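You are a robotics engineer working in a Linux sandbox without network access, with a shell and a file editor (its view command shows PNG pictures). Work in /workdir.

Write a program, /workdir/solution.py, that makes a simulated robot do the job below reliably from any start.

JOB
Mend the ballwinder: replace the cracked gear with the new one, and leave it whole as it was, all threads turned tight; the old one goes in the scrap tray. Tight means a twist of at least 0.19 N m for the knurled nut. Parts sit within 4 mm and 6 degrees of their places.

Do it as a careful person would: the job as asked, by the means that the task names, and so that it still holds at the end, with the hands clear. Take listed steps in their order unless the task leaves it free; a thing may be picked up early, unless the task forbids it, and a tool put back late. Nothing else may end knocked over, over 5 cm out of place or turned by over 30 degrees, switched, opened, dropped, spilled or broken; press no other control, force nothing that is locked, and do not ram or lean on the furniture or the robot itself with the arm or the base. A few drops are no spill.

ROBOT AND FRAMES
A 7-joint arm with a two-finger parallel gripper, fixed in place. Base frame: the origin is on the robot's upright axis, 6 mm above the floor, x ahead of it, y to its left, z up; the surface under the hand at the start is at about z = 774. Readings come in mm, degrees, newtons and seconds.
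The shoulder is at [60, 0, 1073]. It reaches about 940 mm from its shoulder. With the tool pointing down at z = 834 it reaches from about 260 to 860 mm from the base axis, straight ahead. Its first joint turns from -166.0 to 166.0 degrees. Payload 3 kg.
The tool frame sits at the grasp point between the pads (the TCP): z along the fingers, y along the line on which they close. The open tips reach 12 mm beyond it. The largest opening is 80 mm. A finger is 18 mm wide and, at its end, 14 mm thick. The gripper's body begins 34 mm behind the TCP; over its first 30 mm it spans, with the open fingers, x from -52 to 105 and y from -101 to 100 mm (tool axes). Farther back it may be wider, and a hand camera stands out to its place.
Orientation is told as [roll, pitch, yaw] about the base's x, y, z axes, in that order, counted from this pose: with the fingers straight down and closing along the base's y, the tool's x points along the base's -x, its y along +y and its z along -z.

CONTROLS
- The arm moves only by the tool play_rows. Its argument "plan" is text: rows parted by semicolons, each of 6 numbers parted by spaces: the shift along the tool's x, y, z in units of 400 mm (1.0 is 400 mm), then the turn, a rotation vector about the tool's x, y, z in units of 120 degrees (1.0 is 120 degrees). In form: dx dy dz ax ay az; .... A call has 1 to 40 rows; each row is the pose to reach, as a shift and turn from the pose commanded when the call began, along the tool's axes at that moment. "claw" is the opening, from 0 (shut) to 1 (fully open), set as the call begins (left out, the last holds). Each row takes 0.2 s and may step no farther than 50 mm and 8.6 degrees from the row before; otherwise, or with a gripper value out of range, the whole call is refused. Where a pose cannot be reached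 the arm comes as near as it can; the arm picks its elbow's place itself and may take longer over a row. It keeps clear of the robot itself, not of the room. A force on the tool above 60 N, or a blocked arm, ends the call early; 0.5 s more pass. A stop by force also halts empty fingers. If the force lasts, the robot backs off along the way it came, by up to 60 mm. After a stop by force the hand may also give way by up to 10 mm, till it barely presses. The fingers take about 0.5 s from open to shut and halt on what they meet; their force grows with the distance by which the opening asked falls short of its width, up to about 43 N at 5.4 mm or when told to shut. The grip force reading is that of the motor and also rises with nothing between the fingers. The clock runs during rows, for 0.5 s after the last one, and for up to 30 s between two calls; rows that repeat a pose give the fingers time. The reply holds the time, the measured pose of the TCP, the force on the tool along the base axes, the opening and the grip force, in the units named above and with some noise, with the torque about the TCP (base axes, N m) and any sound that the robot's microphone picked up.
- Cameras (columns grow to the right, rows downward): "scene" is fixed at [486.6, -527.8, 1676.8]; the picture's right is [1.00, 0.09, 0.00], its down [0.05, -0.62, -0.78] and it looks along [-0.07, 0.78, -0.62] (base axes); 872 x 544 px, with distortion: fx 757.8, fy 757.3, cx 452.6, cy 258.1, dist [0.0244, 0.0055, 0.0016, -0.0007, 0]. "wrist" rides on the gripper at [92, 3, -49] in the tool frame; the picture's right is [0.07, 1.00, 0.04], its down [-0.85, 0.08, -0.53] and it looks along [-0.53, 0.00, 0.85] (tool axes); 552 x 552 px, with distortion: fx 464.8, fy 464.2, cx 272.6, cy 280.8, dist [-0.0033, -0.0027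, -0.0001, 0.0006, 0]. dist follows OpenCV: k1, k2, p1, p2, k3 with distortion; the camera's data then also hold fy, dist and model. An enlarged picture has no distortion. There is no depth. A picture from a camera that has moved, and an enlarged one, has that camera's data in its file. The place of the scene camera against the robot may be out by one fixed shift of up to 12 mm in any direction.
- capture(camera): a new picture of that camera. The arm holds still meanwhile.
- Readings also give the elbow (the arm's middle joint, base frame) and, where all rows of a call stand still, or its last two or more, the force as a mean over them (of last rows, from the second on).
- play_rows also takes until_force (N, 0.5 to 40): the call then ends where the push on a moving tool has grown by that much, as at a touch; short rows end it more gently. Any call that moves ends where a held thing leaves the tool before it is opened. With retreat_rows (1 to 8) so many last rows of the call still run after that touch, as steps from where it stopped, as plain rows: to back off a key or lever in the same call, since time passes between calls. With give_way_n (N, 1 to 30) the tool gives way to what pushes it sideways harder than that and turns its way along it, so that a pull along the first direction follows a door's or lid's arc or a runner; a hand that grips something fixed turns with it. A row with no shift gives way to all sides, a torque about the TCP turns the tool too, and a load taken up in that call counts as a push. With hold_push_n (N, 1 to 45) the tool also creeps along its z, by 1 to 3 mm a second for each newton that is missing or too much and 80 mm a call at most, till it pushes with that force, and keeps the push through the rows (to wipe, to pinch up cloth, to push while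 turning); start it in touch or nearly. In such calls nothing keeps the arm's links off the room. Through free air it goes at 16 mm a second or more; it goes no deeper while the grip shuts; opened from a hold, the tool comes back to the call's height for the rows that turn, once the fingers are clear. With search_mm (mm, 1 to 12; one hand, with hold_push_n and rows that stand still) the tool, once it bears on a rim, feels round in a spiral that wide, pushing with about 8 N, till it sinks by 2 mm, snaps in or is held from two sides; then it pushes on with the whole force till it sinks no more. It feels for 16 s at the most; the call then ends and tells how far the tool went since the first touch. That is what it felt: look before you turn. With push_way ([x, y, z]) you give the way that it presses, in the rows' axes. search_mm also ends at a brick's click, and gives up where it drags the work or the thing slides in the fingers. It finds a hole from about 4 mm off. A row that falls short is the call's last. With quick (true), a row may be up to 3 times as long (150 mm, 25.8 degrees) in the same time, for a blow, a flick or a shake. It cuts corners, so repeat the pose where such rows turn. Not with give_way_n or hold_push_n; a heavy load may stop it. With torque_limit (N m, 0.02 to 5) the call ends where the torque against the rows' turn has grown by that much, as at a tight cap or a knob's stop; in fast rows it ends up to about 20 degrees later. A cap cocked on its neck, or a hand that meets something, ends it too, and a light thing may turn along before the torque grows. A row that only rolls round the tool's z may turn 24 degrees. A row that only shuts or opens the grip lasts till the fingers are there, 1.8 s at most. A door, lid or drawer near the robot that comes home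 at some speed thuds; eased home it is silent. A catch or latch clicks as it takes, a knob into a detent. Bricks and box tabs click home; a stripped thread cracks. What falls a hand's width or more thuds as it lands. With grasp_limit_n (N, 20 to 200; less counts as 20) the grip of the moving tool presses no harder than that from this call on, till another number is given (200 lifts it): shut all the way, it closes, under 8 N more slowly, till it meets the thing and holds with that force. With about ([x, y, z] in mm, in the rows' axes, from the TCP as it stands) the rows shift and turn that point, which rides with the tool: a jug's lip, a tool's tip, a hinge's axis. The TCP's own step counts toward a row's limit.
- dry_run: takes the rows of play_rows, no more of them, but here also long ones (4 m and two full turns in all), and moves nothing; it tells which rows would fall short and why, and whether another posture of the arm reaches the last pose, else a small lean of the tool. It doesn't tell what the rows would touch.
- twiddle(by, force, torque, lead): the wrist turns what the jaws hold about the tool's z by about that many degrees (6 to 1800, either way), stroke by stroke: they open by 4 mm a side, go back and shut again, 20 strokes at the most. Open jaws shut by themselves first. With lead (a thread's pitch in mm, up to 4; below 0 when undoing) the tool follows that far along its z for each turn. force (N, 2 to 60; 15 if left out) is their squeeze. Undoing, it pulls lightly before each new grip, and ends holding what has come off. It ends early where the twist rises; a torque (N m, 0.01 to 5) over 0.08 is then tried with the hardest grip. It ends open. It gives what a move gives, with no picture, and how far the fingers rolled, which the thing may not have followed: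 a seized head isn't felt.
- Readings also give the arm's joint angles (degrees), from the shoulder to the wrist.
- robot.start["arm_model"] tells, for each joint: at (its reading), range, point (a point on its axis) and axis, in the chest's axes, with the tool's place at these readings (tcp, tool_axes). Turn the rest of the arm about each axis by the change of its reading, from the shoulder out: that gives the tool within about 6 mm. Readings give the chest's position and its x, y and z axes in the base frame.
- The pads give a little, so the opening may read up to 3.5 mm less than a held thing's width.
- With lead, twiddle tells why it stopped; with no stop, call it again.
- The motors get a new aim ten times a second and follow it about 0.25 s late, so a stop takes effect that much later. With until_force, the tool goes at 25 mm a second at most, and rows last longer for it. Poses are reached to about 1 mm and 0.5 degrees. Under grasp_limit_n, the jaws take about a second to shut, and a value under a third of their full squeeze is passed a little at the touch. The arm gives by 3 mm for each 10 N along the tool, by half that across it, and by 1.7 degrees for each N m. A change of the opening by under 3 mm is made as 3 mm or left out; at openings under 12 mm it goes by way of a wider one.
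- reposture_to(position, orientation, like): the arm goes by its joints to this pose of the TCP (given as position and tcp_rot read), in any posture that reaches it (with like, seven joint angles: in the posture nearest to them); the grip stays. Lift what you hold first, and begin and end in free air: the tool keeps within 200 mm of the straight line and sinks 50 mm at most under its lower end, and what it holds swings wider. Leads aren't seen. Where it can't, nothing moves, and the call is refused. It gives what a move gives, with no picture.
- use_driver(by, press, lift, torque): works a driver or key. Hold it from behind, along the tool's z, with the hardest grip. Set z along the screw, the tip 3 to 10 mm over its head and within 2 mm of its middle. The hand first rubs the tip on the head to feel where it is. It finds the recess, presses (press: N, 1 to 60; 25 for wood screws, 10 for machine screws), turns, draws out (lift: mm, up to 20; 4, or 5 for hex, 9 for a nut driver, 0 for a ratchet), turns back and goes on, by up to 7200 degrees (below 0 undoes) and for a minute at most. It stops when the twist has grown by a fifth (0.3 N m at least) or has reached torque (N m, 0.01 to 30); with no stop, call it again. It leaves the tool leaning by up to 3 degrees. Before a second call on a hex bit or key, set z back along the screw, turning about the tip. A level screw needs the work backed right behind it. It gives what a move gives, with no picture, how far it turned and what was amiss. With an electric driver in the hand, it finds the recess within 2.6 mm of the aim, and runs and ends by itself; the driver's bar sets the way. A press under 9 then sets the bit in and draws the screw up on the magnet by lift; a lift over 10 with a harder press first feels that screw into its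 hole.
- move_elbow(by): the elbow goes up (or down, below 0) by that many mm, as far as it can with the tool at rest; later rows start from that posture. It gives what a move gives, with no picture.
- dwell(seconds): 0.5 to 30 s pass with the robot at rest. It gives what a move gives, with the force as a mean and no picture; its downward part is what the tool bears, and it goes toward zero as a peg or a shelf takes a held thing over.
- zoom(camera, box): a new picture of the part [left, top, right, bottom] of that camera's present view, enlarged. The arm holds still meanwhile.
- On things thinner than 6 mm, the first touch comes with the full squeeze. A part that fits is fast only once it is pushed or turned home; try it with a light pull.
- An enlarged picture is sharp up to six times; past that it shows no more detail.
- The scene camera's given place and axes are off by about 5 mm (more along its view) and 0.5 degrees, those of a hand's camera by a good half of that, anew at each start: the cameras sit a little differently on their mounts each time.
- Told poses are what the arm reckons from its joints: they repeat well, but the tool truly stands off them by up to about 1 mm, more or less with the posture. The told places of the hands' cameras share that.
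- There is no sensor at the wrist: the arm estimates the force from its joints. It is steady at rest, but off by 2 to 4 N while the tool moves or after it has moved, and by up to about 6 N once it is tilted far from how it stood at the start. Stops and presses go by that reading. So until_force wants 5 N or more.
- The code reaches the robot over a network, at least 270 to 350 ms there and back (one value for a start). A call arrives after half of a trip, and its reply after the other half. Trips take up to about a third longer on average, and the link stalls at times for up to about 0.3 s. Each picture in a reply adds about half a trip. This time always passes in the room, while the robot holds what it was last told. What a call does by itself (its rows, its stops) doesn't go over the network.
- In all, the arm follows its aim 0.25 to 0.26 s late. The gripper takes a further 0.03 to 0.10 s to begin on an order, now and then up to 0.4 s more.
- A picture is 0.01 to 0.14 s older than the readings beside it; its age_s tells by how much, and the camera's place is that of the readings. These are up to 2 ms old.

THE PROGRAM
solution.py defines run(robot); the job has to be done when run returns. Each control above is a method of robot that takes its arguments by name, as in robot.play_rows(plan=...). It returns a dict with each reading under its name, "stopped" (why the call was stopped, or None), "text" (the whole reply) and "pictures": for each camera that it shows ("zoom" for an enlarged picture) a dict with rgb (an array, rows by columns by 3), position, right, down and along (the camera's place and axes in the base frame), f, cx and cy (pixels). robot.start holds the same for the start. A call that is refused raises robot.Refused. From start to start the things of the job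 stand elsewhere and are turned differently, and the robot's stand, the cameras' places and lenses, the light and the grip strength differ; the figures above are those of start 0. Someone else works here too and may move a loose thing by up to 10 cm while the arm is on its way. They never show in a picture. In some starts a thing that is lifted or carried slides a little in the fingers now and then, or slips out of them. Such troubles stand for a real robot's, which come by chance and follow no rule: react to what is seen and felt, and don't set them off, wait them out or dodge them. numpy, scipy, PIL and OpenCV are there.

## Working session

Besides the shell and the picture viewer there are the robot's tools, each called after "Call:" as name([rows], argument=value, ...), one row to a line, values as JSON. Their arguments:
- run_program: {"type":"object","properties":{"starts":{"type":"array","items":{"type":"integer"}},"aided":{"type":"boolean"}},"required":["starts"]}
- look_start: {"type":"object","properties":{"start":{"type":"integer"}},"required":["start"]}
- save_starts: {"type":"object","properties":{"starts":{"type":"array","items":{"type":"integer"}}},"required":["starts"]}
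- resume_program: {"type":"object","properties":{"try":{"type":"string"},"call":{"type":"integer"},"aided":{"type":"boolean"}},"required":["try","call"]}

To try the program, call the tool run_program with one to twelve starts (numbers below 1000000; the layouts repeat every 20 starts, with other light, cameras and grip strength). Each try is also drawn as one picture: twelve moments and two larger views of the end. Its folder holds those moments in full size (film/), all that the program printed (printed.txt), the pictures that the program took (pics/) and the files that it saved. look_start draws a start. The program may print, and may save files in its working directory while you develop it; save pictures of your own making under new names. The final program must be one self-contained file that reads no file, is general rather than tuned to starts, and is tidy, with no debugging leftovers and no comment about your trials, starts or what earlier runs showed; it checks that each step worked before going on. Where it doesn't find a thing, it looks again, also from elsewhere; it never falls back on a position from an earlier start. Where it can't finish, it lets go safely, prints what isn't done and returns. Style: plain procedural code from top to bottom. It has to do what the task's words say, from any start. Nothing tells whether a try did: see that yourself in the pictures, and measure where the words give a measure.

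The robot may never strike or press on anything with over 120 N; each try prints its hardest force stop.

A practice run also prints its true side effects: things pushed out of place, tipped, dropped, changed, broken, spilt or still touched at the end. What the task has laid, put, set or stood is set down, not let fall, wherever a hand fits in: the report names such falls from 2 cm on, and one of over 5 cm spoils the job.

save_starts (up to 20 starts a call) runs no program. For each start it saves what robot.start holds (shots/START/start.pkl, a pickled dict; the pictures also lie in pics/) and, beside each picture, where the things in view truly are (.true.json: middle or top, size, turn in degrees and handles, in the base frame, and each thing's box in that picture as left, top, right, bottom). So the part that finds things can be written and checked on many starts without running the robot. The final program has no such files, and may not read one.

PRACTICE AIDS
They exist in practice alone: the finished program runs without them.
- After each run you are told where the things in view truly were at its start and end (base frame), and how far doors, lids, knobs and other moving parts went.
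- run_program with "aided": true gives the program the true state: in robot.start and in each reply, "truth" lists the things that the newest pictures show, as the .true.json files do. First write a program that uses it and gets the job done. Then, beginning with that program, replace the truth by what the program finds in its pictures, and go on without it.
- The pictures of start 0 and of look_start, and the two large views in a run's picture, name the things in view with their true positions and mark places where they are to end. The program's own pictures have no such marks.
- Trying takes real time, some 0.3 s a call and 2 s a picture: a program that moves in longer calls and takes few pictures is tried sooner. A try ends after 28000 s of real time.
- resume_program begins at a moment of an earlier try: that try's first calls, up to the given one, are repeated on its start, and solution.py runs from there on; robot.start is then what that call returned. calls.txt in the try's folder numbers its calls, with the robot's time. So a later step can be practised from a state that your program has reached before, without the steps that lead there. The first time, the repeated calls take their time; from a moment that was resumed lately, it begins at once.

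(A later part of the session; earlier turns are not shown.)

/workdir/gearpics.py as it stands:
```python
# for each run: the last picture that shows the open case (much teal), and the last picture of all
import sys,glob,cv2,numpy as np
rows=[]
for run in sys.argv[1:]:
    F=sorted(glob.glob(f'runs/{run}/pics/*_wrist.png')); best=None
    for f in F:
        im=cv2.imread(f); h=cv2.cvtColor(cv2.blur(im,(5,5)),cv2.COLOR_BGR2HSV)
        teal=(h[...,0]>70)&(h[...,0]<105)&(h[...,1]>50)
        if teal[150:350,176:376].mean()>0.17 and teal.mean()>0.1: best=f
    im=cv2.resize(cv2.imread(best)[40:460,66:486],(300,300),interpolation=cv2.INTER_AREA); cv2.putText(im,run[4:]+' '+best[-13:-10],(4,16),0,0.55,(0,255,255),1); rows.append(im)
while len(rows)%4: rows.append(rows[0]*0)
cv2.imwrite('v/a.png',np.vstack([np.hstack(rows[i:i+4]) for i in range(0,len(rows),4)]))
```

View /workdir/v/a.png

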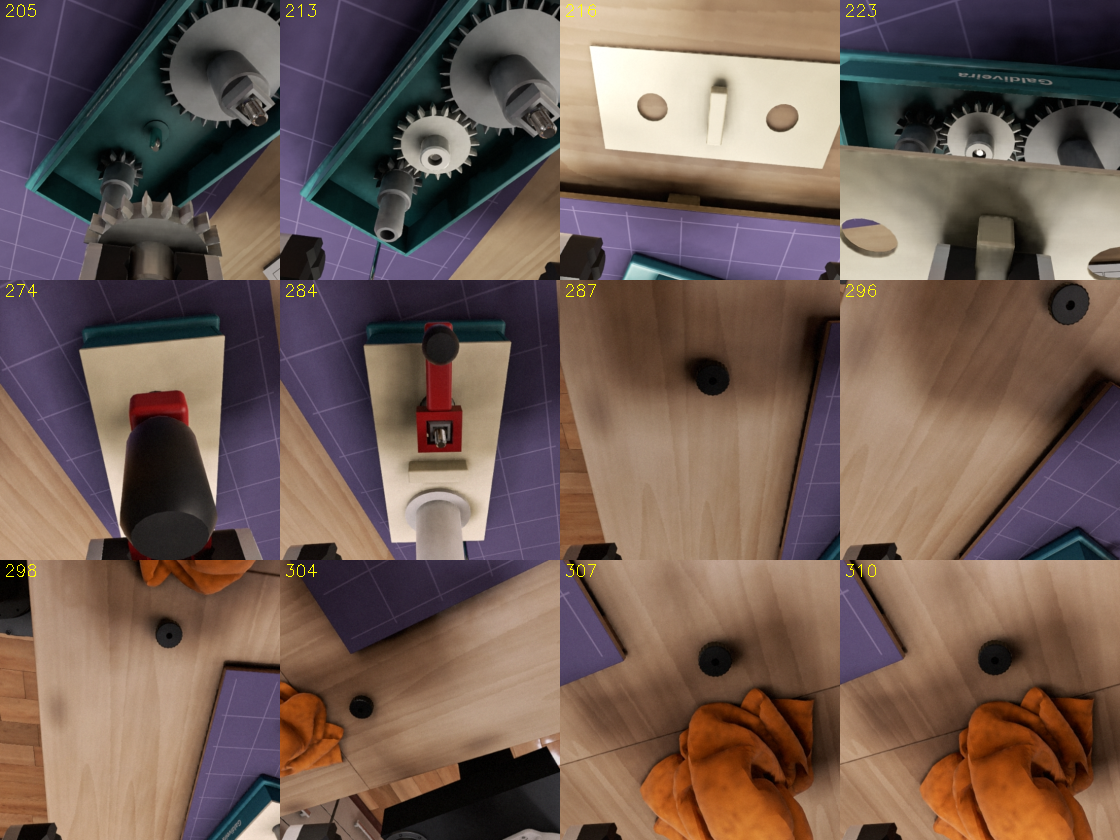

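Call:
run_program(starts=[512,513,514,515,516,517,518,519])

```text
start 512: the program ran to its end; ended at 905 s after 398 calls; force stops 0; side effects: none; picture: runs/071_start512/film.png
truly, at the start (base frame, mm): ballwinder base middle [240.0, 583.0, 838.0], turned 1.0 degrees; large gear middle [178.0, 583.0, 840.0], turned 1.0 degrees; new gear middle [413.0, 539.0, 807.0], turned -138.0 degrees; gear cover middle [228.0, 583.0, 844.0], turned 1.0 degrees; winding spool middle [278.0, 584.0, 880.0], turned 1.0 degrees; crank middle [155.0, 582.0, 876.0], turned -179.0 degrees; knurled nut middle [178.0, 583.0, 876.0], turned 1.0 degrees; scrap top [24.0, 637.0, 801.0], turned -2.0 degrees; purple project board middle [263.0, 594.0, 784.0], turned 2.0 degrees; scrap tray middle [24.0, 637.0, 807.0], turned -2.0 degrees; small orange t-shirt middle [-206.0, 396.0, 804.0], its own corners (two of the hem, then the upper outer ends) [[-127.0, 403.0, 773.0], [-199.0, 392.0, 773.0], [-259.0, 492.0, 773.0], [-148.0, 321.0, 773.0]], the middle of its top edge [-290.0, 415.0, 777.0], 20% lying open
truly, at the end (base frame, mm): ballwinder base middle [239.0, 583.0, 838.0], turned 1.0 degrees; large gear middle [177.0, 582.0, 840.0], turned 0.0 degrees; gear cover middle [227.0, 582.0, 844.0], turned 1.0 degrees; winding spool middle [275.0, 583.0, 880.0], turned 0.0 degrees; crank middle [154.0, 582.0, 876.0], turned 180.0 degrees; knurled nut middle [177.0, 582.0, 876.0], turned 74.0 degrees; cracked gear middle [24.0, 637.0, 811.0], turned -1.0 degrees; scrap top [24.0, 637.0, 801.0], turned -2.0 degrees; purple project board middle [263.0, 595.0, 784.0], turned 2.0 degrees; scrap tray middle [24.0, 637.0, 807.0], turned -2.0 degrees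; starch bottle trigger middle [348.0, 880.0, 952.0], turned to -0.0 degrees (shut 0.0, open 20.0); ballwinder leaflet middle [128.0, 893.0, 905.0], turned 2.0 degrees; starch bottle middle [372.0, 899.0, 884.0], turned 38.0 degrees
truly, parts that move: starch bottle trigger turns from 0 (shut) to 20 (open) degrees: -0 at the start, -0 to -0 on the way, -0 at the end; iron heat dial turns from 0 (shut) to 270 (open) degrees: 0 at the start, 0 to 0 on the way, 0 at the end
The nut is tightened with about 0.46 N m.
The ballwinder is mended and the cracked gear is in the scrap tray.

start 513: the program ran to its end; ended at 1026 s after 445 calls; force stops 0; side effects: none; picture: runs/071_start513/film.png
truly, at the start (base frame, mm): ballwinder base middle [251.0, 713.0, 841.0], turned 24.0 degrees; large gear middle [195.0, 688.0, 843.0], turned 24.0 degrees; new gear middle [457.0, 657.0, 810.0], turned 55.0 degrees; gear cover middle [240.0, 708.0, 846.0], turned 24.0 degrees; winding spool middle [284.0, 728.0, 882.0], turned 24.0 degrees; crank middle [174.0, 678.0, 878.0], turned -156.0 degrees; knurled nut middle [195.0, 688.0, 879.0], turned 24.0 degrees; scrap top [56.0, 781.0, 803.0], turned 103.0 degrees; small orange t-shirt middle [-222.0, 571.0, 808.0], its own corners (two of the hem, then the upper outer ends) [[-142.0, 572.0, 778.0], [-215.0, 567.0, 778.0], [-266.0, 672.0, 778.0], [-170.0, 492.0, 778.0]], the middle of its top edge [-304.0, 597.0, 782.0], 20% lying open; scrap tray middle [56.0, 781.0, 809.0], turned 103.0 degrees
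truly, at the end (base frame, mm): ballwinder base middle [250.0, 713.0, 841.0], turned 24.0 degrees; large gear middle [194.0, 689.0, 843.0], turned 25.0 degrees; gear cover middle [239.0, 709.0, 846.0], turned 24.0 degrees; winding spool middle [284.0, 728.0, 882.0], turned 24.0 degrees; crank middle [174.0, 679.0, 878.0], turned -155.0 degrees; knurled nut middle [194.0, 689.0, 878.0], turned 65.0 degrees; cracked gear middle [56.0, 783.0, 814.0], turned 13.0 degrees; scrap top [56.0, 781.0, 803.0], turned 103.0 degrees; purple project board middle [283.0, 728.0, 788.0], turned -3.0 degrees; scrap tray middle [56.0, 781.0, 809.0], turned 103.0 degrees; starch bottle trigger middle [398.0, 1007.0, 957.0], turned to -0.0 degrees (shut 0.0, open 20.0); ballwinder leaflet middle [153.0, 1038.0, 909.0], turned -3.0 degrees; starch bottle middle [429.0, 1008.0, 889.0], turned 2.0 degrees
truly, parts that move: starch bottle trigger turns from 0 (shut) to 20 (open) degrees: -0 at the start, -0 to -0 on the way, -0 at the end; iron heat dial turns from 0 (shut) to 270 (open) degrees: 0 at the start, 0 to 0 on the way, 0 at the end; presser foot lever turns from 0 (shut) to 50 (open) degrees: 48 at the start, 48 to 48 on the way, 48 at the end; bobbin winder start key slides from 0 (shut) to 2 (open) mm: -0 at the start, -0 to -0 on the way, -0 at the end
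The nut is tightened with about 0.34 N m.
The ballwinder is mended and the cracked gear is in the scrap tray.

start 514: the program ran to its end; ended at 887 s after 393 calls; force stops 0; side effects: none; picture: runs/071_start514/film.png
truly, at the start (base frame, mm): ballwinder base middle [536.0, 310.0, 854.0], turned -49.0 degrees; large gear middle [496.0, 355.0, 855.0], turned -49.0 degrees; new gear middle [645.0, 143.0, 824.0], turned 35.0 degrees; gear cover middle [528.0, 319.0, 859.0], turned -49.0 degrees; winding spool middle [559.0, 283.0, 894.0], turned -49.0 degrees; crank middle [481.0, 371.0, 890.0], turned 131.0 degrees; knurled nut middle [496.0, 355.0, 890.0], turned -49.0 degrees; scrap top [452.0, 525.0, 818.0], turned 78.0 degrees
truly, at the end (base frame, mm): ballwinder base middle [536.0, 312.0, 854.0], turned -48.0 degrees; large gear middle [497.0, 356.0, 855.0], turned -45.0 degrees; gear cover middle [529.0, 321.0, 859.0], turned -48.0 degrees; winding spool middle [561.0, 284.0, 894.0], turned -47.0 degrees; crank middle [481.0, 371.0, 890.0], turned 134.0 degrees; knurled nut middle [497.0, 356.0, 890.0], turned -89.0 degrees; cracked gear middle [457.0, 529.0, 828.0], turned -11.0 degrees; scrap top [457.0, 529.0, 818.0], turned 78.0 degrees; purple project board middle [582.0, 324.0, 801.0], turned -45.0 degrees; scrap tray middle [457.0, 529.0, 824.0], turned 78.0 degrees; ballwinder leaflet middle [710.0, 638.0, 921.0], turned -47.0 degrees; tape measure middle [862.0, 313.0, 820.0], turned -117.0 degrees
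truly, parts that move: starch bottle trigger turns from 0 (shut) to 20 (open) degrees: -0 at the start, -0 to -0 on the way, -0 at the end; bobbin winder start key slides from 0 (shut) to 2 (open) mm: -0 at the start, -0 to -0 on the way, -0 at the end; iron heat dial turns from 0 (shut) to 270 (open) degrees: 0 at the start, 0 to 0 on the way, 0 at the end
The nut is tightened with about 0.35 N m.
The ballwinder is mended and the cracked gear is in the scrap tray.

start 515: the program ran to its end; ended at 1132 s after 490 calls; force stops 0; side effects: none; picture: runs/071_start515/film.png
truly, at the start (base frame, mm): ballwinder base middle [265.0, 619.0, 848.0], turned -4.0 degrees; large gear middle [203.0, 623.0, 850.0], turned -4.0 degrees; new gear middle [459.0, 507.0, 817.0], turned 55.0 degrees; gear cover middle [253.0, 620.0, 854.0], turned -4.0 degrees; winding spool middle [303.0, 617.0, 891.0], turned -4.0 degrees; crank middle [179.0, 625.0, 887.0], turned 176.0 degrees; knurled nut middle [203.0, 623.0, 887.0], turned -4.0 degrees; scrap top [73.0, 624.0, 810.0], turned 66.0 degrees; iron heat dial middle [-130.0, 737.0, 861.0], turned to 0.0 degrees (shut 0.0, open 270.0); small orange t-shirt middle [-198.0, 393.0, 814.0], its own corners (two of the hem, then the upper outer ends) [[-119.0, 397.0, 783.0], [-191.0, 389.0, 783.0], [-246.0, 493.0, 783.0], [-144.0, 316.0, 783.0]], the middle of its top edge [-281.0, 417.0, 787.0], 20% lying open; scrap tray middle [73.0, 624.0, 817.0], turned 66.0 degrees; iron middle [-130.0, 722.0, 857.0], turned 89.0 degrees
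truly, at the end (base frame, mm): ballwinder base middle [264.0, 621.0, 848.0], turned -3.0 degrees; large gear middle [202.0, 624.0, 850.0], turned -2.0 degrees; gear cover middle [252.0, 623.0, 854.0], turned -3.0 degrees; winding spool middle [303.0, 619.0, 891.0], turned -2.0 degrees; crank middle [179.0, 625.0, 887.0], turned 178.0 degrees; knurled nut middle [202.0, 624.0, 887.0], turned -144.0 degrees; cracked gear middle [72.0, 630.0, 821.0], turned 67.0 degrees; scrap top [73.0, 627.0, 810.0], turned 66.0 degrees; scrap tray middle [73.0, 627.0, 817.0], turned 66.0 degrees; purple project board middle [300.0, 579.0, 794.0], turned 0.0 degrees; ballwinder leaflet middle [162.0, 873.0, 914.0], turned -1.0 degrees; starch bottle trigger middle [434.0, 869.0, 962.0], turned to -0.0 degrees (shut 0.0, open 20.0); iron heat dial middle [-130.0, 737.0, 861.0], turned to 0.0 degrees (shut 0.0, open 270.0); tape measure middle [486.0, 777.0, 816.0], turned -37.0 degrees; starch bottle middle [454.0, 892.0, 894.0], turned 49.0 degrees; iron middle [-130.0, 722.0, 857.0], turned 89.0 degrees
truly, parts that move: iron heat dial turns from 0 (shut) to 270 (open) degrees: 0 at the start, 0 to 0 on the way, 0 at the end; starch bottle trigger turns from 0 (shut) to 20 (open) degrees: -0 at the start, -0 to -0 on the way, -0 at the end; bobbin winder start key slides from 0 (shut) to 2 (open) mm: -0 at the start, -0 to -0 on the way, -0 at the end
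Trouble: the nut slipped out of the fingers.
The nut is tightened with about 0.40 N m.
The ballwinder is mended and the cracked gear is in the scrap tray.

start 516: the program ran to its end; ended at 1067 s after 467 calls; force stops 0; side effects: none; picture: runs/071_start516/film.png
truly, at the start (base frame, mm): ballwinder base middle [252.0, 637.0, 843.0], turned -5.0 degrees; large gear middle [190.0, 643.0, 845.0], turned -5.0 degrees; new gear middle [405.0, 606.0, 812.0], turned 37.0 degrees; gear cover middle [239.0, 638.0, 849.0], turned -5.0 degrees; winding spool middle [289.0, 634.0, 885.0], turned -5.0 degrees; crank middle [168.0, 645.0, 880.0], turned 175.0 degrees; knurled nut middle [190.0, 643.0, 881.0], turned -5.0 degrees; scrap top [-5.0, 703.0, 805.0], turned -172.0 degrees; purple project board middle [241.0, 654.0, 790.0], turned 0.0 degrees
truly, at the end (base frame, mm): ballwinder base middle [251.0, 638.0, 843.0], turned -5.0 degrees; large gear middle [190.0, 643.0, 845.0], turned -3.0 degrees; gear cover middle [239.0, 640.0, 849.0], turned -5.0 degrees; winding spool middle [288.0, 636.0, 885.0], turned -2.0 degrees; crank middle [167.0, 644.0, 880.0], turned 176.0 degrees; knurled nut middle [190.0, 643.0, 881.0], turned 26.0 degrees; cracked gear middle [-6.0, 706.0, 816.0], turned 8.0 degrees; scrap top [-5.0, 704.0, 805.0], turned -172.0 degrees; purple project board middle [241.0, 654.0, 790.0], turned 0.0 degrees; scrap tray middle [-5.0, 704.0, 811.0], turned -172.0 degrees; ballwinder leaflet middle [129.0, 979.0, 911.0], turned -2.0 degrees; starch bottle trigger middle [382.0, 1013.0, 958.0], turned to -0.0 degrees (shut 0.0, open 20.0)
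truly, parts that move: iron heat dial turns from 0 (shut) to 270 (open) degrees: 0 at the start, 0 to 0 on the way, 0 at the end; starch bottle trigger turns from 0 (shut) to 20 (open) degrees: -0 at the start, -0 to -0 on the way, -0 at the end; presser foot lever turns from 0 (shut) to 50 (open) degrees: 48 at the start, 48 to 48 on the way, 48 at the end; bobbin winder start key slides from 0 (shut) to 2 (open) mm: -0 at the start, -0 to -0 on the way, -0 at the end
Trouble: the fingers did not close on the new gear.
The nut is tightened with about 0.65 N m.
The ballwinder is mended and the cracked gear is in the scrap tray.

start 517: the program ran to its end; ended at 1056 s after 463 calls; force stops 0; side effects: none; picture: runs/071_start517/film.png
truly, at the start (base frame, mm): ballwinder base middle [566.0, -26.0, 835.0], turned -88.0 degrees; large gear middle [564.0, 34.0, 836.0], turned -88.0 degrees; new gear middle [566.0, -228.0, 805.0], turned 3.0 degrees; gear cover middle [566.0, -14.0, 840.0], turned -88.0 degrees; winding spool middle [567.0, -61.0, 875.0], turned -88.0 degrees; crank middle [564.0, 57.0, 871.0], turned 92.0 degrees; knurled nut middle [564.0, 34.0, 872.0], turned -88.0 degrees; scrap top [643.0, 178.0, 799.0], turned 28.0 degrees; scrap tray middle [643.0, 178.0, 805.0], turned 28.0 degrees; purple project board middle [603.0, -57.0, 783.0], turned -88.0 degrees
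truly, at the end (base frame, mm): ballwinder base middle [566.0, -24.0, 835.0], turned -88.0 degrees; large gear middle [563.0, 35.0, 836.0], turned -84.0 degrees; gear cover middle [565.0, -12.0, 840.0], turned -88.0 degrees; winding spool middle [568.0, -61.0, 875.0], turned -85.0 degrees; crank middle [561.0, 57.0, 871.0], turned 96.0 degrees; knurled nut middle [563.0, 35.0, 872.0], turned -162.0 degrees; cracked gear middle [643.0, 179.0, 809.0], turned -62.0 degrees; scrap top [643.0, 178.0, 799.0], turned 28.0 degrees; purple project board middle [604.0, -57.0, 783.0], turned -88.0 degrees; scrap tray middle [643.0, 178.0, 805.0], turned 28.0 degrees; ballwinder leaflet middle [910.0, 60.0, 904.0], turned -87.0 degrees; iron heat dial middle [757.0, 343.0, 850.0], turned to 0.0 degrees (shut 0.0, open 270.0); starch bottle trigger middle [922.0, -180.0, 951.0], turned to -0.0 degrees (shut 0.0, open 20.0); iron middle [742.0, 342.0, 847.0], turned 3.0 degrees
truly, parts that move: iron heat dial turns from 0 (shut) to 270 (open) degrees: 0 at the start, 0 to 0 on the way, 0 at the end; starch bottle trigger turns from 0 (shut) to 20 (open) degrees: -0 at the start, -0 to -0 on the way, -0 at the end; bobbin winder start key slides from 0 (shut) to 2 (open) mm: -0 at the start, -0 to -0 on the way, -0 at the end
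Trouble: the fingers did not close on the cover.
The nut is tightened with about 0.48 N m.
The ballwinder is mended and the cracked gear is in the scrap tray.

start 518: the program ran to its end; ended at 1083 s after 468 calls; force stops 0; side effects: none; picture: runs/071_start518/film.png
truly, at the start (base frame, mm): ballwinder base middle [572.0, -105.0, 838.0], turned -79.0 degrees; large gear middle [561.0, -45.0, 839.0], turned -79.0 degrees; new gear middle [510.0, -293.0, 807.0], turned 141.0 degrees; gear cover middle [570.0, -93.0, 843.0], turned -79.0 degrees; winding spool middle [580.0, -141.0, 879.0], turned -79.0 degrees; crank middle [556.0, -23.0, 875.0], turned 101.0 degrees; knurled nut middle [561.0, -45.0, 875.0], turned -79.0 degrees; scrap top [627.0, 117.0, 800.0], turned 171.0 degrees; small orange t-shirt middle [375.0, 357.0, 804.0], its own corners (two of the hem, then the upper outer ends) [[382.0, 278.0, 773.0], [371.0, 350.0, 773.0], [472.0, 409.0, 773.0], [300.0, 301.0, 773.0]], the middle of its top edge [395.0, 441.0, 777.0], 20% lying open; scrap tray middle [627.0, 117.0, 806.0], turned 171.0 degrees; purple project board middle [576.0, -124.0, 784.0], turned -89.0 degrees; iron heat dial middle [721.0, 303.0, 851.0], turned to 0.0 degrees (shut 0.0, open 270.0)
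truly, at the end (base frame, mm): ballwinder base middle [573.0, -104.0, 838.0], turned -79.0 degrees; large gear middle [561.0, -44.0, 839.0], turned -78.0 degrees; gear cover middle [571.0, -93.0, 843.0], turned -79.0 degrees; winding spool middle [580.0, -141.0, 879.0], turned -80.0 degrees; crank middle [556.0, -22.0, 875.0], turned 102.0 degrees; knurled nut middle [561.0, -44.0, 875.0], turned -36.0 degrees; cracked gear middle [628.0, 117.0, 811.0], turned -9.0 degrees; scrap top [628.0, 117.0, 800.0], turned 171.0 degrees; purple project board middle [576.0, -124.0, 784.0], turned -89.0 degrees; scrap tray middle [628.0, 117.0, 806.0], turned 171.0 degrees; ballwinder leaflet middle [868.0, 17.0, 904.0], turned -89.0 degrees; starch bottle trigger middle [932.0, -243.0, 952.0], turned to -0.0 degrees (shut 0.0, open 20.0); tape measure middle [771.0, -326.0, 805.0], turned -178.0 degrees; iron heat dial middle [721.0, 303.0, 851.0], turned to 0.0 degrees (shut 0.0, open 270.0)
truly, parts that move: iron heat dial turns from 0 (shut) to 270 (open) degrees: 0 at the start, 0 to 0 on the way, 0 at the end; starch bottle trigger turns from 0 (shut) to 20 (open) degrees: -0 at the start, -0 to -0 on the way, -0 at the end; bobbin winder start key slides from 0 (shut) to 2 (open) mm: -0 at the start, -0 to -0 on the way, -0 at the end
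The nut is tightened with about 0.46 N m.
The ballwinder is mended and the cracked gear is in the scrap tray.

start 519: the program ran to its end; ended at 928 s after 411 calls; force stops 0; side effects: none; picture: runs/071_start519/film.png
truly, at the start (base frame, mm): ballwinder base middle [567.0, 270.0, 849.0], turned -28.0 degrees; large gear middle [515.0, 297.0, 851.0], turned -28.0 degrees; new gear middle [612.0, 104.0, 820.0], turned -126.0 degrees; gear cover middle [557.0, 275.0, 854.0], turned -28.0 degrees; winding spool middle [598.0, 253.0, 889.0], turned -28.0 degrees; crank middle [496.0, 308.0, 885.0], turned 152.0 degrees; knurled nut middle [515.0, 297.0, 885.0], turned -28.0 degrees; scrap top [431.0, 472.0, 813.0], turned 130.0 degrees; scrap tray middle [431.0, 472.0, 819.0], turned 130.0 degrees; small orange t-shirt middle [110.0, 513.0, 816.0], its own corners (two of the hem, then the upper outer ends) [[167.0, 458.0, 786.0], [112.0, 506.0, 786.0], [149.0, 616.0, 786.0], [90.0, 421.0, 786.0]], the middle of its top edge [70.0, 590.0, 789.0], 20% lying open; iron heat dial middle [406.0, 699.0, 864.0], turned to 0.0 degrees (shut 0.0, open 270.0); iron middle [395.0, 689.0, 860.0], turned 42.0 degrees; coat button middle [143.0, 735.0, 791.0], turned -36.0 degrees; coat button middle [166.0, 756.0, 791.0], turned -60.0 degrees; button dish middle [143.0, 757.0, 797.0], turned -138.0 degrees
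truly, at the end (base frame, mm): ballwinder base middle [567.0, 271.0, 849.0], turned -28.0 degrees; large gear middle [515.0, 298.0, 851.0], turned -27.0 degrees; gear cover middle [557.0, 277.0, 854.0], turned -28.0 degrees; winding spool middle [598.0, 255.0, 889.0], turned -27.0 degrees; crank middle [496.0, 308.0, 885.0], turned 153.0 degrees; knurled nut middle [515.0, 298.0, 885.0], turned 131.0 degrees; cracked gear middle [431.0, 472.0, 824.0], turned 39.0 degrees; scrap top [431.0, 472.0, 813.0], turned 130.0 degrees; purple project board middle [564.0, 267.0, 797.0], turned -49.0 degrees; scrap tray middle [431.0, 472.0, 819.0], turned 130.0 degrees; ballwinder leaflet middle [705.0, 580.0, 917.0], turned -48.0 degrees; starch bottle trigger middle [901.0, 399.0, 965.0], turned to -0.0 degrees (shut 0.0, open 20.0)
truly, parts that move: iron heat dial turns from 0 (shut) to 270 (open) degrees: 0 at the start, 0 to 0 on the way, 0 at the end; starch bottle trigger turns from 0 (shut) to 20 (open) degrees: -0 at the start, -0 to -0 on the way, -0 at the end; bobbin winder start key slides from 0 (shut) to 2 (open) mm: -0 at the start, -0 to -0 on the way, -0 at the end
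The nut is tightened with about 0.28 N m.
The ballwinder is mended and the cracked gear is in the scrap tray.
```

```bash
cd /workdir && python3 gearpics.py $(ls runs | grep ^071_); grep -il "sound" runs/*/log.txt runs/*/printed.txt runs/*/calls.txt 2>/dev/null | wc -l; grep -iho "sound[^]']*" runs/*/log.txt runs/*/printed.txt 2>/dev/null | sed 's/[0-9.]\+/N/g' | sort | uniq -c | sort -rn | head; grep -h "tightened with" runs/*/printed.txt | sed 's/.*about //' | sort | uniq -c | tr '\n' ';'
```

```text
0
      2 0.26 N m.;      2 0.28 N m.;      1 0.31 N m.;      1 0.33 N m.;      2 0.34 N m.;      3 0.35 N m.;      7 0.39 N m.;      2 0.40 N m.;      1 0.41 N m.;      2 0.43 N m.;      1 0.44 N m.;      1 0.45 N m.;      2 0.46 N m.;      1 0.48 N m.;      1 0.50 N m.;      1 0.54 N m.;      1 0.65 N m.;
```

View /workdir/v/a.png

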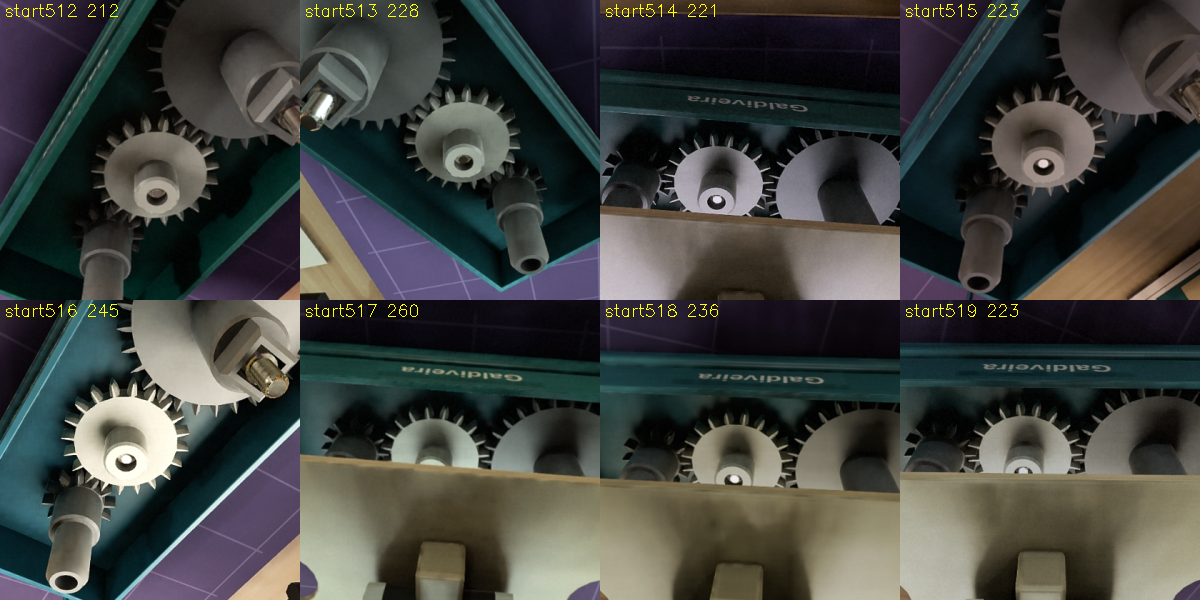

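View /workdir/runs/071_start516/film.png

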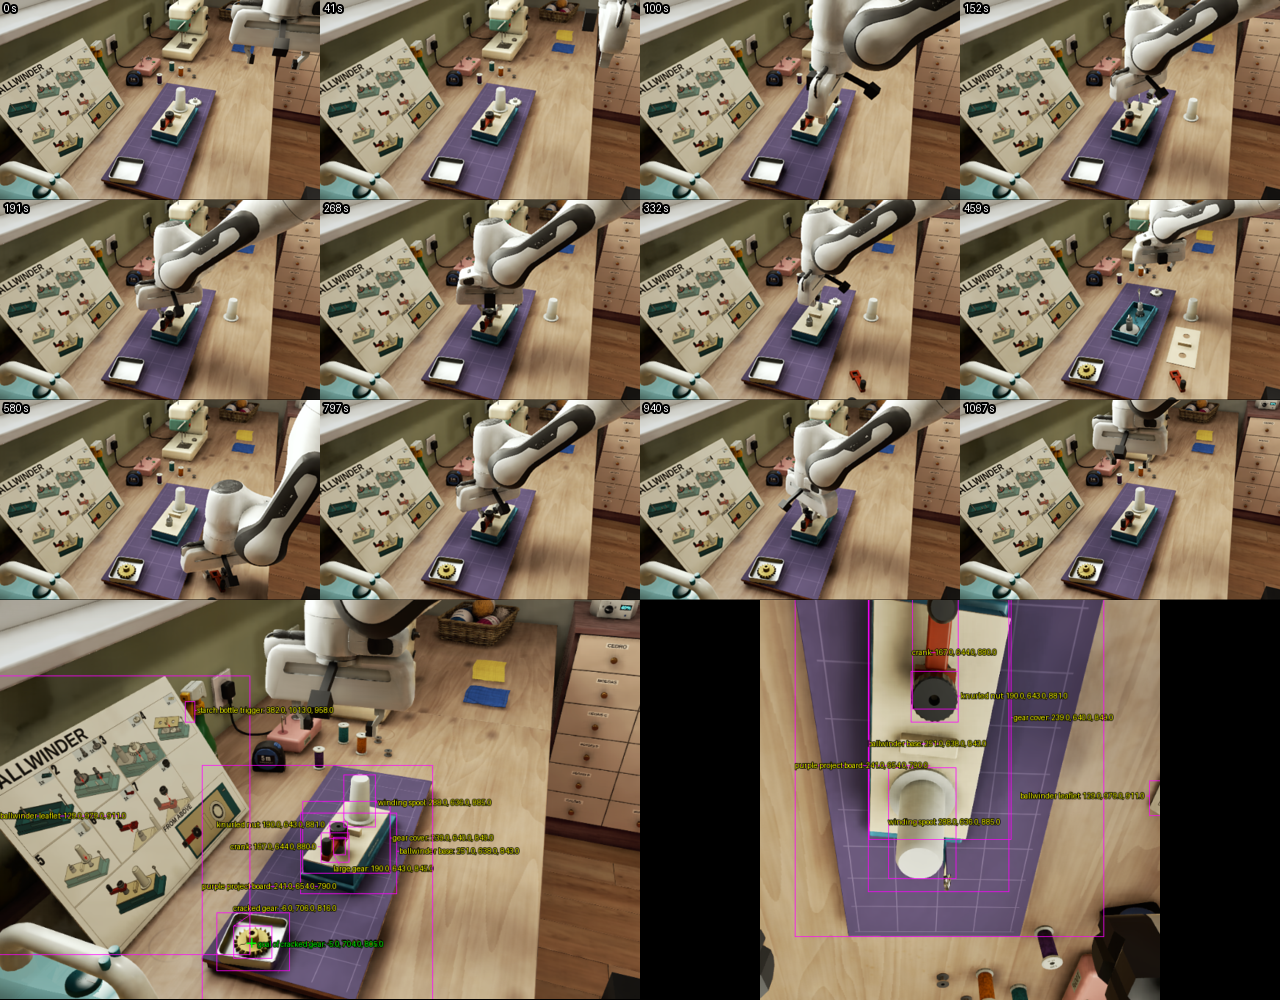

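Call:
run_program(starts=[7300,7301,7305,7310,91420,91421,91425,91430])

```text
start 7300: the program ran to its end; ended at 933 s after 404 calls; force stops 0; side effects: none; picture: runs/072_start7300/film.png
truly, at the start (base frame, mm): ballwinder base middle [538.0, 400.0, 839.0], turned -52.0 degrees; large gear middle [501.0, 448.0, 841.0], turned -52.0 degrees; new gear middle [640.0, 238.0, 809.0], turned 65.0 degrees; gear cover middle [531.0, 410.0, 845.0], turned -52.0 degrees; winding spool middle [560.0, 372.0, 880.0], turned -52.0 degrees; crank middle [487.0, 466.0, 876.0], turned 128.0 degrees; knurled nut middle [501.0, 448.0, 876.0], turned -52.0 degrees; scrap top [451.0, 605.0, 802.0], turned 164.0 degrees
truly, at the end (base frame, mm): ballwinder base middle [539.0, 400.0, 839.0], turned -52.0 degrees; large gear middle [502.0, 447.0, 841.0], turned -51.0 degrees; gear cover middle [532.0, 410.0, 845.0], turned -52.0 degrees; winding spool middle [562.0, 371.0, 880.0], turned -53.0 degrees; crank middle [488.0, 465.0, 876.0], turned 128.0 degrees; knurled nut middle [502.0, 448.0, 876.0], turned 81.0 degrees; cracked gear middle [451.0, 606.0, 813.0], turned -15.0 degrees; scrap top [452.0, 606.0, 802.0], turned 164.0 degrees; purple project board middle [570.0, 410.0, 786.0], turned -44.0 degrees; scrap tray middle [452.0, 606.0, 808.0], turned 164.0 degrees; ballwinder leaflet middle [715.0, 714.0, 907.0], turned -44.0 degrees; iron heat dial middle [409.0, 814.0, 853.0], turned to 0.0 degrees (shut 0.0, open 270.0); starch bottle trigger middle [929.0, 520.0, 955.0], turned to -0.0 degrees (shut 0.0, open 20.0)
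truly, parts that move: iron heat dial turns from 0 (shut) to 270 (open) degrees: 0 at the start, 0 to 0 on the way, 0 at the end; starch bottle trigger turns from 0 (shut) to 20 (open) degrees: -0 at the start, -0 to -0 on the way, -0 at the end; bobbin winder start key slides from 0 (shut) to 2 (open) mm: -0 at the start, -0 to -0 on the way, -0 at the end
The nut is tightened with about 0.41 N m.
The ballwinder is mended and the cracked gear is in the scrap tray.

start 7301: the program ran to its end; ended at 924 s after 389 calls; force stops 0; side effects: none; picture: runs/072_start7301/film.png
truly, at the start (base frame, mm): ballwinder base middle [491.0, 291.0, 852.0], turned -34.0 degrees; large gear middle [439.0, 326.0, 853.0], turned -34.0 degrees; new gear middle [577.0, 78.0, 821.0], turned 115.0 degrees; gear cover middle [481.0, 298.0, 857.0], turned -34.0 degrees; winding spool middle [522.0, 269.0, 894.0], turned -34.0 degrees; crank middle [420.0, 339.0, 890.0], turned 146.0 degrees; knurled nut middle [439.0, 326.0, 890.0], turned -34.0 degrees; scrap top [374.0, 484.0, 814.0], turned 130.0 degrees
truly, at the end (base frame, mm): ballwinder base middle [491.0, 292.0, 852.0], turned -34.0 degrees; large gear middle [439.0, 326.0, 853.0], turned -31.0 degrees; gear cover middle [481.0, 298.0, 857.0], turned -34.0 degrees; winding spool middle [522.0, 270.0, 894.0], turned -33.0 degrees; crank middle [419.0, 338.0, 890.0], turned 148.0 degrees; knurled nut middle [439.0, 327.0, 890.0], turned -77.0 degrees; cracked gear middle [375.0, 485.0, 825.0], turned 4.0 degrees; scrap top [375.0, 485.0, 814.0], turned 130.0 degrees; purple project board middle [505.0, 254.0, 798.0], turned -49.0 degrees; scrap tray middle [375.0, 485.0, 820.0], turned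 130.0 degrees; ballwinder leaflet middle [683.0, 518.0, 919.0], turned -52.0 degrees; iron heat dial middle [394.0, 660.0, 865.0], turned to 0.0 degrees (shut 0.0, open 270.0); iron middle [383.0, 651.0, 862.0], turned 38.0 degrees
truly, parts that move: iron heat dial turns from 0 (shut) to 270 (open) degrees: 0 at the start, 0 to 0 on the way, 0 at the end; starch bottle trigger turns from 0 (shut) to 20 (open) degrees: -0 at the start, -0 to -0 on the way, -0 at the end
Trouble: the fingers did not close on the new gear.
The nut is tightened with about 0.41 N m.
The ballwinder is mended and the cracked gear is in the scrap tray.

start 7305: the program ran to its end; ended at 1125 s after 488 calls; force stops 0; side effects: none; picture: runs/072_start7305/film.png
truly, at the start (base frame, mm): ballwinder base middle [552.0, 344.0, 835.0], turned -35.0 degrees; large gear middle [504.0, 378.0, 836.0], turned -35.0 degrees; new gear middle [648.0, 149.0, 805.0], turned -153.0 degrees; gear cover middle [542.0, 351.0, 840.0], turned -35.0 degrees; winding spool middle [581.0, 324.0, 875.0], turned -35.0 degrees; crank middle [485.0, 391.0, 871.0], turned 145.0 degrees; knurled nut middle [504.0, 378.0, 871.0], turned -35.0 degrees; scrap top [447.0, 515.0, 799.0], turned 12.0 degrees; small orange t-shirt middle [118.0, 555.0, 803.0], its own corners (two of the hem, then the upper outer ends) [[177.0, 503.0, 773.0], [120.0, 547.0, 773.0], [152.0, 659.0, 773.0], [103.0, 462.0, 773.0]], the middle of its top edge [74.0, 630.0, 777.0], 20% lying open; button blank middle [55.0, 656.0, 775.0], turned -56.0 degrees; button blank middle [15.0, 700.0, 775.0], turned -42.0 degrees; button blank middle [-29.0, 743.0, 775.0], turned -43.0 degrees; coat button middle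 [140.0, 779.0, 779.0], turned -33.0 degrees; coat button middle [119.0, 800.0, 779.0], turned -42.0 degrees; button dish middle [139.0, 800.0, 785.0], turned -135.0 degrees; coat button middle [161.0, 800.0, 779.0], turned -57.0 degrees
truly, at the end (base frame, mm): ballwinder base middle [551.0, 344.0, 835.0], turned -34.0 degrees; large gear middle [503.0, 378.0, 836.0], turned -34.0 degrees; gear cover middle [542.0, 352.0, 840.0], turned -35.0 degrees; winding spool middle [581.0, 324.0, 875.0], turned -41.0 degrees; crank middle [485.0, 391.0, 871.0], turned 144.0 degrees; knurled nut middle [502.0, 378.0, 871.0], turned -67.0 degrees; cracked gear middle [449.0, 516.0, 809.0], turned 12.0 degrees; scrap top [448.0, 517.0, 799.0], turned 12.0 degrees; purple project board middle [581.0, 326.0, 783.0], turned -46.0 degrees; scrap tray middle [448.0, 517.0, 805.0], turned 12.0 degrees; ballwinder leaflet middle [709.0, 652.0, 904.0], turned -45.0 degrees; starch bottle trigger middle [898.0, 477.0, 952.0], turned to -0.0 degrees (shut 0.0, open 20.0)
truly, parts that move: iron heat dial turns from 0 (shut) to 270 (open) degrees: 0 at the start, 0 to 0 on the way, 0 at the end; starch bottle trigger turns from 0 (shut) to 20 (open) degrees: -0 at the start, -0 to -0 on the way, -0 at the end; bobbin winder start key slides from 0 (shut) to 2 (open) mm: -0 at the start, -0 to -0 on the way, -0 at the end; bobbin winder spindle turns from 0 (shut) to 360 (open) degrees: -0 at the start, -0 to -0 on the way, -0 at the end
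The nut is tightened with about 0.40 N m.
The ballwinder is mended and the cracked gear is in the scrap tray.

start 7310: the program ran to its end; ended at 826 s after 367 calls; force stops 0; side effects: none; picture: runs/072_start7310/film.png
truly, at the start (base frame, mm): ballwinder base middle [580.0, 473.0, 853.0], turned -23.0 degrees; large gear middle [523.0, 497.0, 855.0], turned -23.0 degrees; new gear middle [671.0, 281.0, 823.0], turned -86.0 degrees; gear cover middle [569.0, 478.0, 859.0], turned -23.0 degrees; winding spool middle [614.0, 458.0, 896.0], turned -23.0 degrees; crank middle [502.0, 507.0, 891.0], turned 157.0 degrees; knurled nut middle [523.0, 497.0, 892.0], turned -23.0 degrees; scrap top [477.0, 629.0, 816.0], turned -1.0 degrees
truly, at the end (base frame, mm): ballwinder base middle [580.0, 475.0, 853.0], turned -23.0 degrees; large gear middle [523.0, 499.0, 855.0], turned -21.0 degrees; gear cover middle [568.0, 480.0, 859.0], turned -23.0 degrees; winding spool middle [615.0, 460.0, 896.0], turned -23.0 degrees; crank middle [502.0, 507.0, 891.0], turned 158.0 degrees; knurled nut middle [523.0, 499.0, 892.0], turned 138.0 degrees; cracked gear middle [478.0, 632.0, 827.0], turned -1.0 degrees; scrap top [477.0, 631.0, 816.0], turned -1.0 degrees; purple project board middle [609.0, 448.0, 800.0], turned -42.0 degrees; scrap tray middle [477.0, 631.0, 822.0], turned -1.0 degrees; ballwinder leaflet middle [739.0, 749.0, 921.0], turned -44.0 degrees; iron heat dial middle [434.0, 853.0, 868.0], turned to 0.0 degrees (shut 0.0, open 270.0); iron middle [424.0, 842.0, 864.0], turned 46.0 degrees
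truly, parts that move: iron heat dial turns from 0 (shut) to 270 (open) degrees: 0 at the start, 0 to 0 on the way, 0 at the end; starch bottle trigger turns from 0 (shut) to 20 (open) degrees: -0 at the start, -0 to -0 on the way, -0 at the end; bobbin winder start key slides from 0 (shut) to 2 (open) mm: -0 at the start, -0 to -0 on the way, -0 at the end
The nut is tightened with about 0.24 N m.
The ballwinder is mended and the cracked gear is in the scrap tray.

start 91420: the program ran to its end; ended at 964 s after 426 calls; force stops 0; side effects: none; picture: runs/072_start91420/film.png
truly, at the start (base frame, mm): ballwinder base middle [538.0, 400.0, 839.0], turned -52.0 degrees; large gear middle [501.0, 448.0, 841.0], turned -52.0 degrees; new gear middle [640.0, 238.0, 809.0], turned 65.0 degrees; gear cover middle [531.0, 410.0, 845.0], turned -52.0 degrees; winding spool middle [560.0, 372.0, 880.0], turned -52.0 degrees; crank middle [487.0, 466.0, 876.0], turned 128.0 degrees; knurled nut middle [501.0, 448.0, 876.0], turned -52.0 degrees; scrap top [451.0, 605.0, 802.0], turned 164.0 degrees
truly, at the end (base frame, mm): ballwinder base middle [538.0, 401.0, 839.0], turned -52.0 degrees; large gear middle [501.0, 448.0, 841.0], turned -50.0 degrees; gear cover middle [531.0, 411.0, 845.0], turned -52.0 degrees; winding spool middle [560.0, 372.0, 880.0], turned -52.0 degrees; crank middle [486.0, 465.0, 876.0], turned 130.0 degrees; knurled nut middle [501.0, 449.0, 876.0], turned -16.0 degrees; cracked gear middle [452.0, 606.0, 813.0], turned -15.0 degrees; scrap top [452.0, 606.0, 802.0], turned 164.0 degrees; purple project board middle [570.0, 410.0, 786.0], turned -44.0 degrees; scrap tray middle [452.0, 606.0, 808.0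], turned 164.0 degrees; ballwinder leaflet middle [715.0, 714.0, 907.0], turned -44.0 degrees; iron heat dial middle [409.0, 814.0, 853.0], turned to 0.0 degrees (shut 0.0, open 270.0)
truly, parts that move: iron heat dial turns from 0 (shut) to 270 (open) degrees: 0 at the start, 0 to 0 on the way, 0 at the end; starch bottle trigger turns from 0 (shut) to 20 (open) degrees: -0 at the start, -0 to -0 on the way, -0 at the end; bobbin winder start key slides from 0 (shut) to 2 (open) mm: -0 at the start, -0 to -0 on the way, -0 at the end
The nut is tightened with about 0.33 N m.
The ballwinder is mended and the cracked gear is in the scrap tray.

start 91421: the program ran to its end; ended at 990 s after 428 calls; force stops 0; side effects: none; picture: runs/072_start91421/film.png
truly, at the start (base frame, mm): ballwinder base middle [491.0, 291.0, 852.0], turned -34.0 degrees; large gear middle [439.0, 326.0, 853.0], turned -34.0 degrees; new gear middle [577.0, 78.0, 821.0], turned 115.0 degrees; gear cover middle [481.0, 298.0, 857.0], turned -34.0 degrees; winding spool middle [522.0, 269.0, 894.0], turned -34.0 degrees; crank middle [420.0, 339.0, 890.0], turned 146.0 degrees; knurled nut middle [439.0, 326.0, 890.0], turned -34.0 degrees; scrap top [374.0, 484.0, 814.0], turned 130.0 degrees; scrap tray middle [374.0, 484.0, 820.0], turned 130.0 degrees; purple project board middle [505.0, 253.0, 798.0], turned -49.0 degrees; iron heat dial middle [394.0, 660.0, 865.0], turned to 0.0 degrees (shut 0.0, open 270.0); small orange t-shirt middle [84.0, 498.0, 818.0], its own corners (two of the hem, then the upper outer ends) [[137.0, 438.0, 788.0], [85.0, 490.0, 788.0], [132.0, 597.0, 787.0], [57.0, 407.0, 787.0]], the middle of its top edge [50.0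, 578.0, 791.0], 20% lying open
truly, at the end (base frame, mm): ballwinder base middle [491.0, 292.0, 852.0], turned -34.0 degrees; large gear middle [440.0, 327.0, 853.0], turned -31.0 degrees; gear cover middle [481.0, 299.0, 857.0], turned -34.0 degrees; winding spool middle [523.0, 271.0, 894.0], turned -27.0 degrees; crank middle [420.0, 338.0, 890.0], turned 149.0 degrees; knurled nut middle [439.0, 327.0, 890.0], turned -58.0 degrees; cracked gear middle [374.0, 485.0, 825.0], turned 7.0 degrees; scrap top [375.0, 485.0, 814.0], turned 130.0 degrees; purple project board middle [505.0, 254.0, 798.0], turned -49.0 degrees; scrap tray middle [375.0, 485.0, 820.0], turned 130.0 degrees; ballwinder leaflet middle [683.0, 518.0, 919.0], turned -52.0 degrees; iron heat dial middle [394.0, 660.0, 865.0], turned to 0.0 degrees (shut 0.0, open 270.0); starch bottle trigger middle [834.0, 329.0, 966.0], turned to -0.0 degrees (shut 0.0, open 20.0); iron middle [383.0, 651.0, 862.0], turned 38.0 degrees
truly, parts that move: iron heat dial turns from 0 (shut) to 270 (open) degrees: 0 at the start, 0 to 0 on the way, 0 at the end; starch bottle trigger turns from 0 (shut) to 20 (open) degrees: -0 at the start, -0 to -0 on the way, -0 at the end
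The nut is tightened with about 0.43 N m.
The ballwinder is mended and the cracked gear is in the scrap tray.

start 91425: the program ran to its end; ended at 945 s after 406 calls; force stops 0; side effects: none; picture: runs/072_start91425/film.png
truly, at the start (base frame, mm): ballwinder base middle [552.0, 344.0, 835.0], turned -35.0 degrees; large gear middle [504.0, 378.0, 836.0], turned -35.0 degrees; new gear middle [648.0, 149.0, 805.0], turned -153.0 degrees; gear cover middle [542.0, 351.0, 840.0], turned -35.0 degrees; winding spool middle [581.0, 324.0, 875.0], turned -35.0 degrees; crank middle [485.0, 391.0, 871.0], turned 145.0 degrees; knurled nut middle [504.0, 378.0, 871.0], turned -35.0 degrees; scrap top [447.0, 515.0, 799.0], turned 12.0 degrees; small orange t-shirt middle [118.0, 555.0, 803.0], its own corners (two of the hem, then the upper outer ends) [[177.0, 503.0, 773.0], [120.0, 547.0, 773.0], [152.0, 659.0, 773.0], [103.0, 462.0, 773.0]], the middle of its top edge [74.0, 630.0, 777.0], 20% lying open; scrap tray middle [447.0, 515.0, 805.0], turned 12.0 degrees; iron heat dial middle [405.0, 756.0, 851.0], turned to 0.0 degrees (shut 0.0, open 270.0); iron middle [394.0, 745.0, 847.0], turned 45.0 degrees; coat button middle [140.0, 779.0, 779.0], turned -33.0 degrees; purple project board middle [581.0, 325.0, 783.0], turned -46.0 degrees; coat button middle [161.0, 800.0, 779.0], turned -57.0 degrees; button blank middle [15.0, 700.0, 775.0], turned -42.0 degrees
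truly, at the end (base frame, mm): ballwinder base middle [552.0, 345.0, 835.0], turned -34.0 degrees; large gear middle [503.0, 377.0, 836.0], turned -31.0 degrees; gear cover middle [542.0, 351.0, 840.0], turned -34.0 degrees; winding spool middle [582.0, 325.0, 875.0], turned -35.0 degrees; crank middle [484.0, 390.0, 871.0], turned 146.0 degrees; knurled nut middle [503.0, 378.0, 871.0], turned -77.0 degrees; cracked gear middle [450.0, 518.0, 809.0], turned 12.0 degrees; scrap top [450.0, 518.0, 799.0], turned 12.0 degrees; purple project board middle [583.0, 328.0, 783.0], turned -47.0 degrees; scrap tray middle [450.0, 518.0, 805.0], turned 12.0 degrees; ballwinder leaflet middle [709.0, 652.0, 904.0], turned -45.0 degrees; starch bottle trigger middle [898.0, 477.0, 952.0], turned to -0.0 degrees (shut 0.0, open 20.0)
truly, parts that move: iron heat dial turns from 0 (shut) to 270 (open) degrees: 0 at the start, 0 to 0 on the way, 0 at the end; starch bottle trigger turns from 0 (shut) to 20 (open) degrees: -0 at the start, -0 to -0 on the way, -0 at the end; bobbin winder start key slides from 0 (shut) to 2 (open) mm: -0 at the start, -0 to -0 on the way, -0 at the end
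Trouble: the fingers did not close on the cover.
The nut is tightened with about 0.28 N m.
The ballwinder is mended and the cracked gear is in the scrap tray.

start 91430: the program ran to its end; ended at 810 s after 353 calls; force stops 0; side effects: none; picture: runs/072_start91430/film.png
truly, at the start (base frame, mm): ballwinder base middle [580.0, 473.0, 853.0], turned -23.0 degrees; large gear middle [523.0, 498.0, 855.0], turned -23.0 degrees; new gear middle [671.0, 281.0, 823.0], turned -86.0 degrees; gear cover middle [569.0, 478.0, 859.0], turned -23.0 degrees; winding spool middle [614.0, 458.0, 896.0], turned -23.0 degrees; crank middle [501.0, 507.0, 891.0], turned 157.0 degrees; knurled nut middle [523.0, 498.0, 892.0], turned -23.0 degrees; scrap top [477.0, 629.0, 816.0], turned -1.0 degrees; purple project board middle [609.0, 447.0, 800.0], turned -42.0 degrees
truly, at the end (base frame, mm): ballwinder base middle [579.0, 475.0, 853.0], turned -23.0 degrees; large gear middle [523.0, 499.0, 855.0], turned -23.0 degrees; gear cover middle [568.0, 479.0, 859.0], turned -23.0 degrees; winding spool middle [613.0, 459.0, 896.0], turned -21.0 degrees; crank middle [502.0, 508.0, 891.0], turned 157.0 degrees; knurled nut middle [522.0, 499.0, 892.0], turned -7.0 degrees; cracked gear middle [477.0, 631.0, 827.0], turned 0.0 degrees; scrap top [477.0, 631.0, 816.0], turned -1.0 degrees; purple project board middle [609.0, 448.0, 800.0], turned -42.0 degrees; scrap tray middle [477.0, 631.0, 822.0], turned -1.0 degrees; ballwinder leaflet middle [739.0, 750.0, 921.0], turned -44.0 degrees; iron heat dial middle [434.0, 853.0, 868.0], turned to 0.0 degrees (shut 0.0, open 270.0); iron middle [424.0, 842.0, 864.0], turned 46.0 degrees
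truly, parts that move: iron heat dial turns from 0 (shut) to 270 (open) degrees: 0 at the start, 0 to 0 on the way, 0 at the end; starch bottle trigger turns from 0 (shut) to 20 (open) degrees: -0 at the start, -0 to -0 on the way, -0 at the end; bobbin winder start key slides from 0 (shut) to 2 (open) mm: -0 at the start, -0 to -0 on the way, -0 at the end
Trouble: the nut has not caught the thread.
The nut is tightened with about 0.40 N m.
The ballwinder is mended and the cracked gear is in the scrap tray.
```

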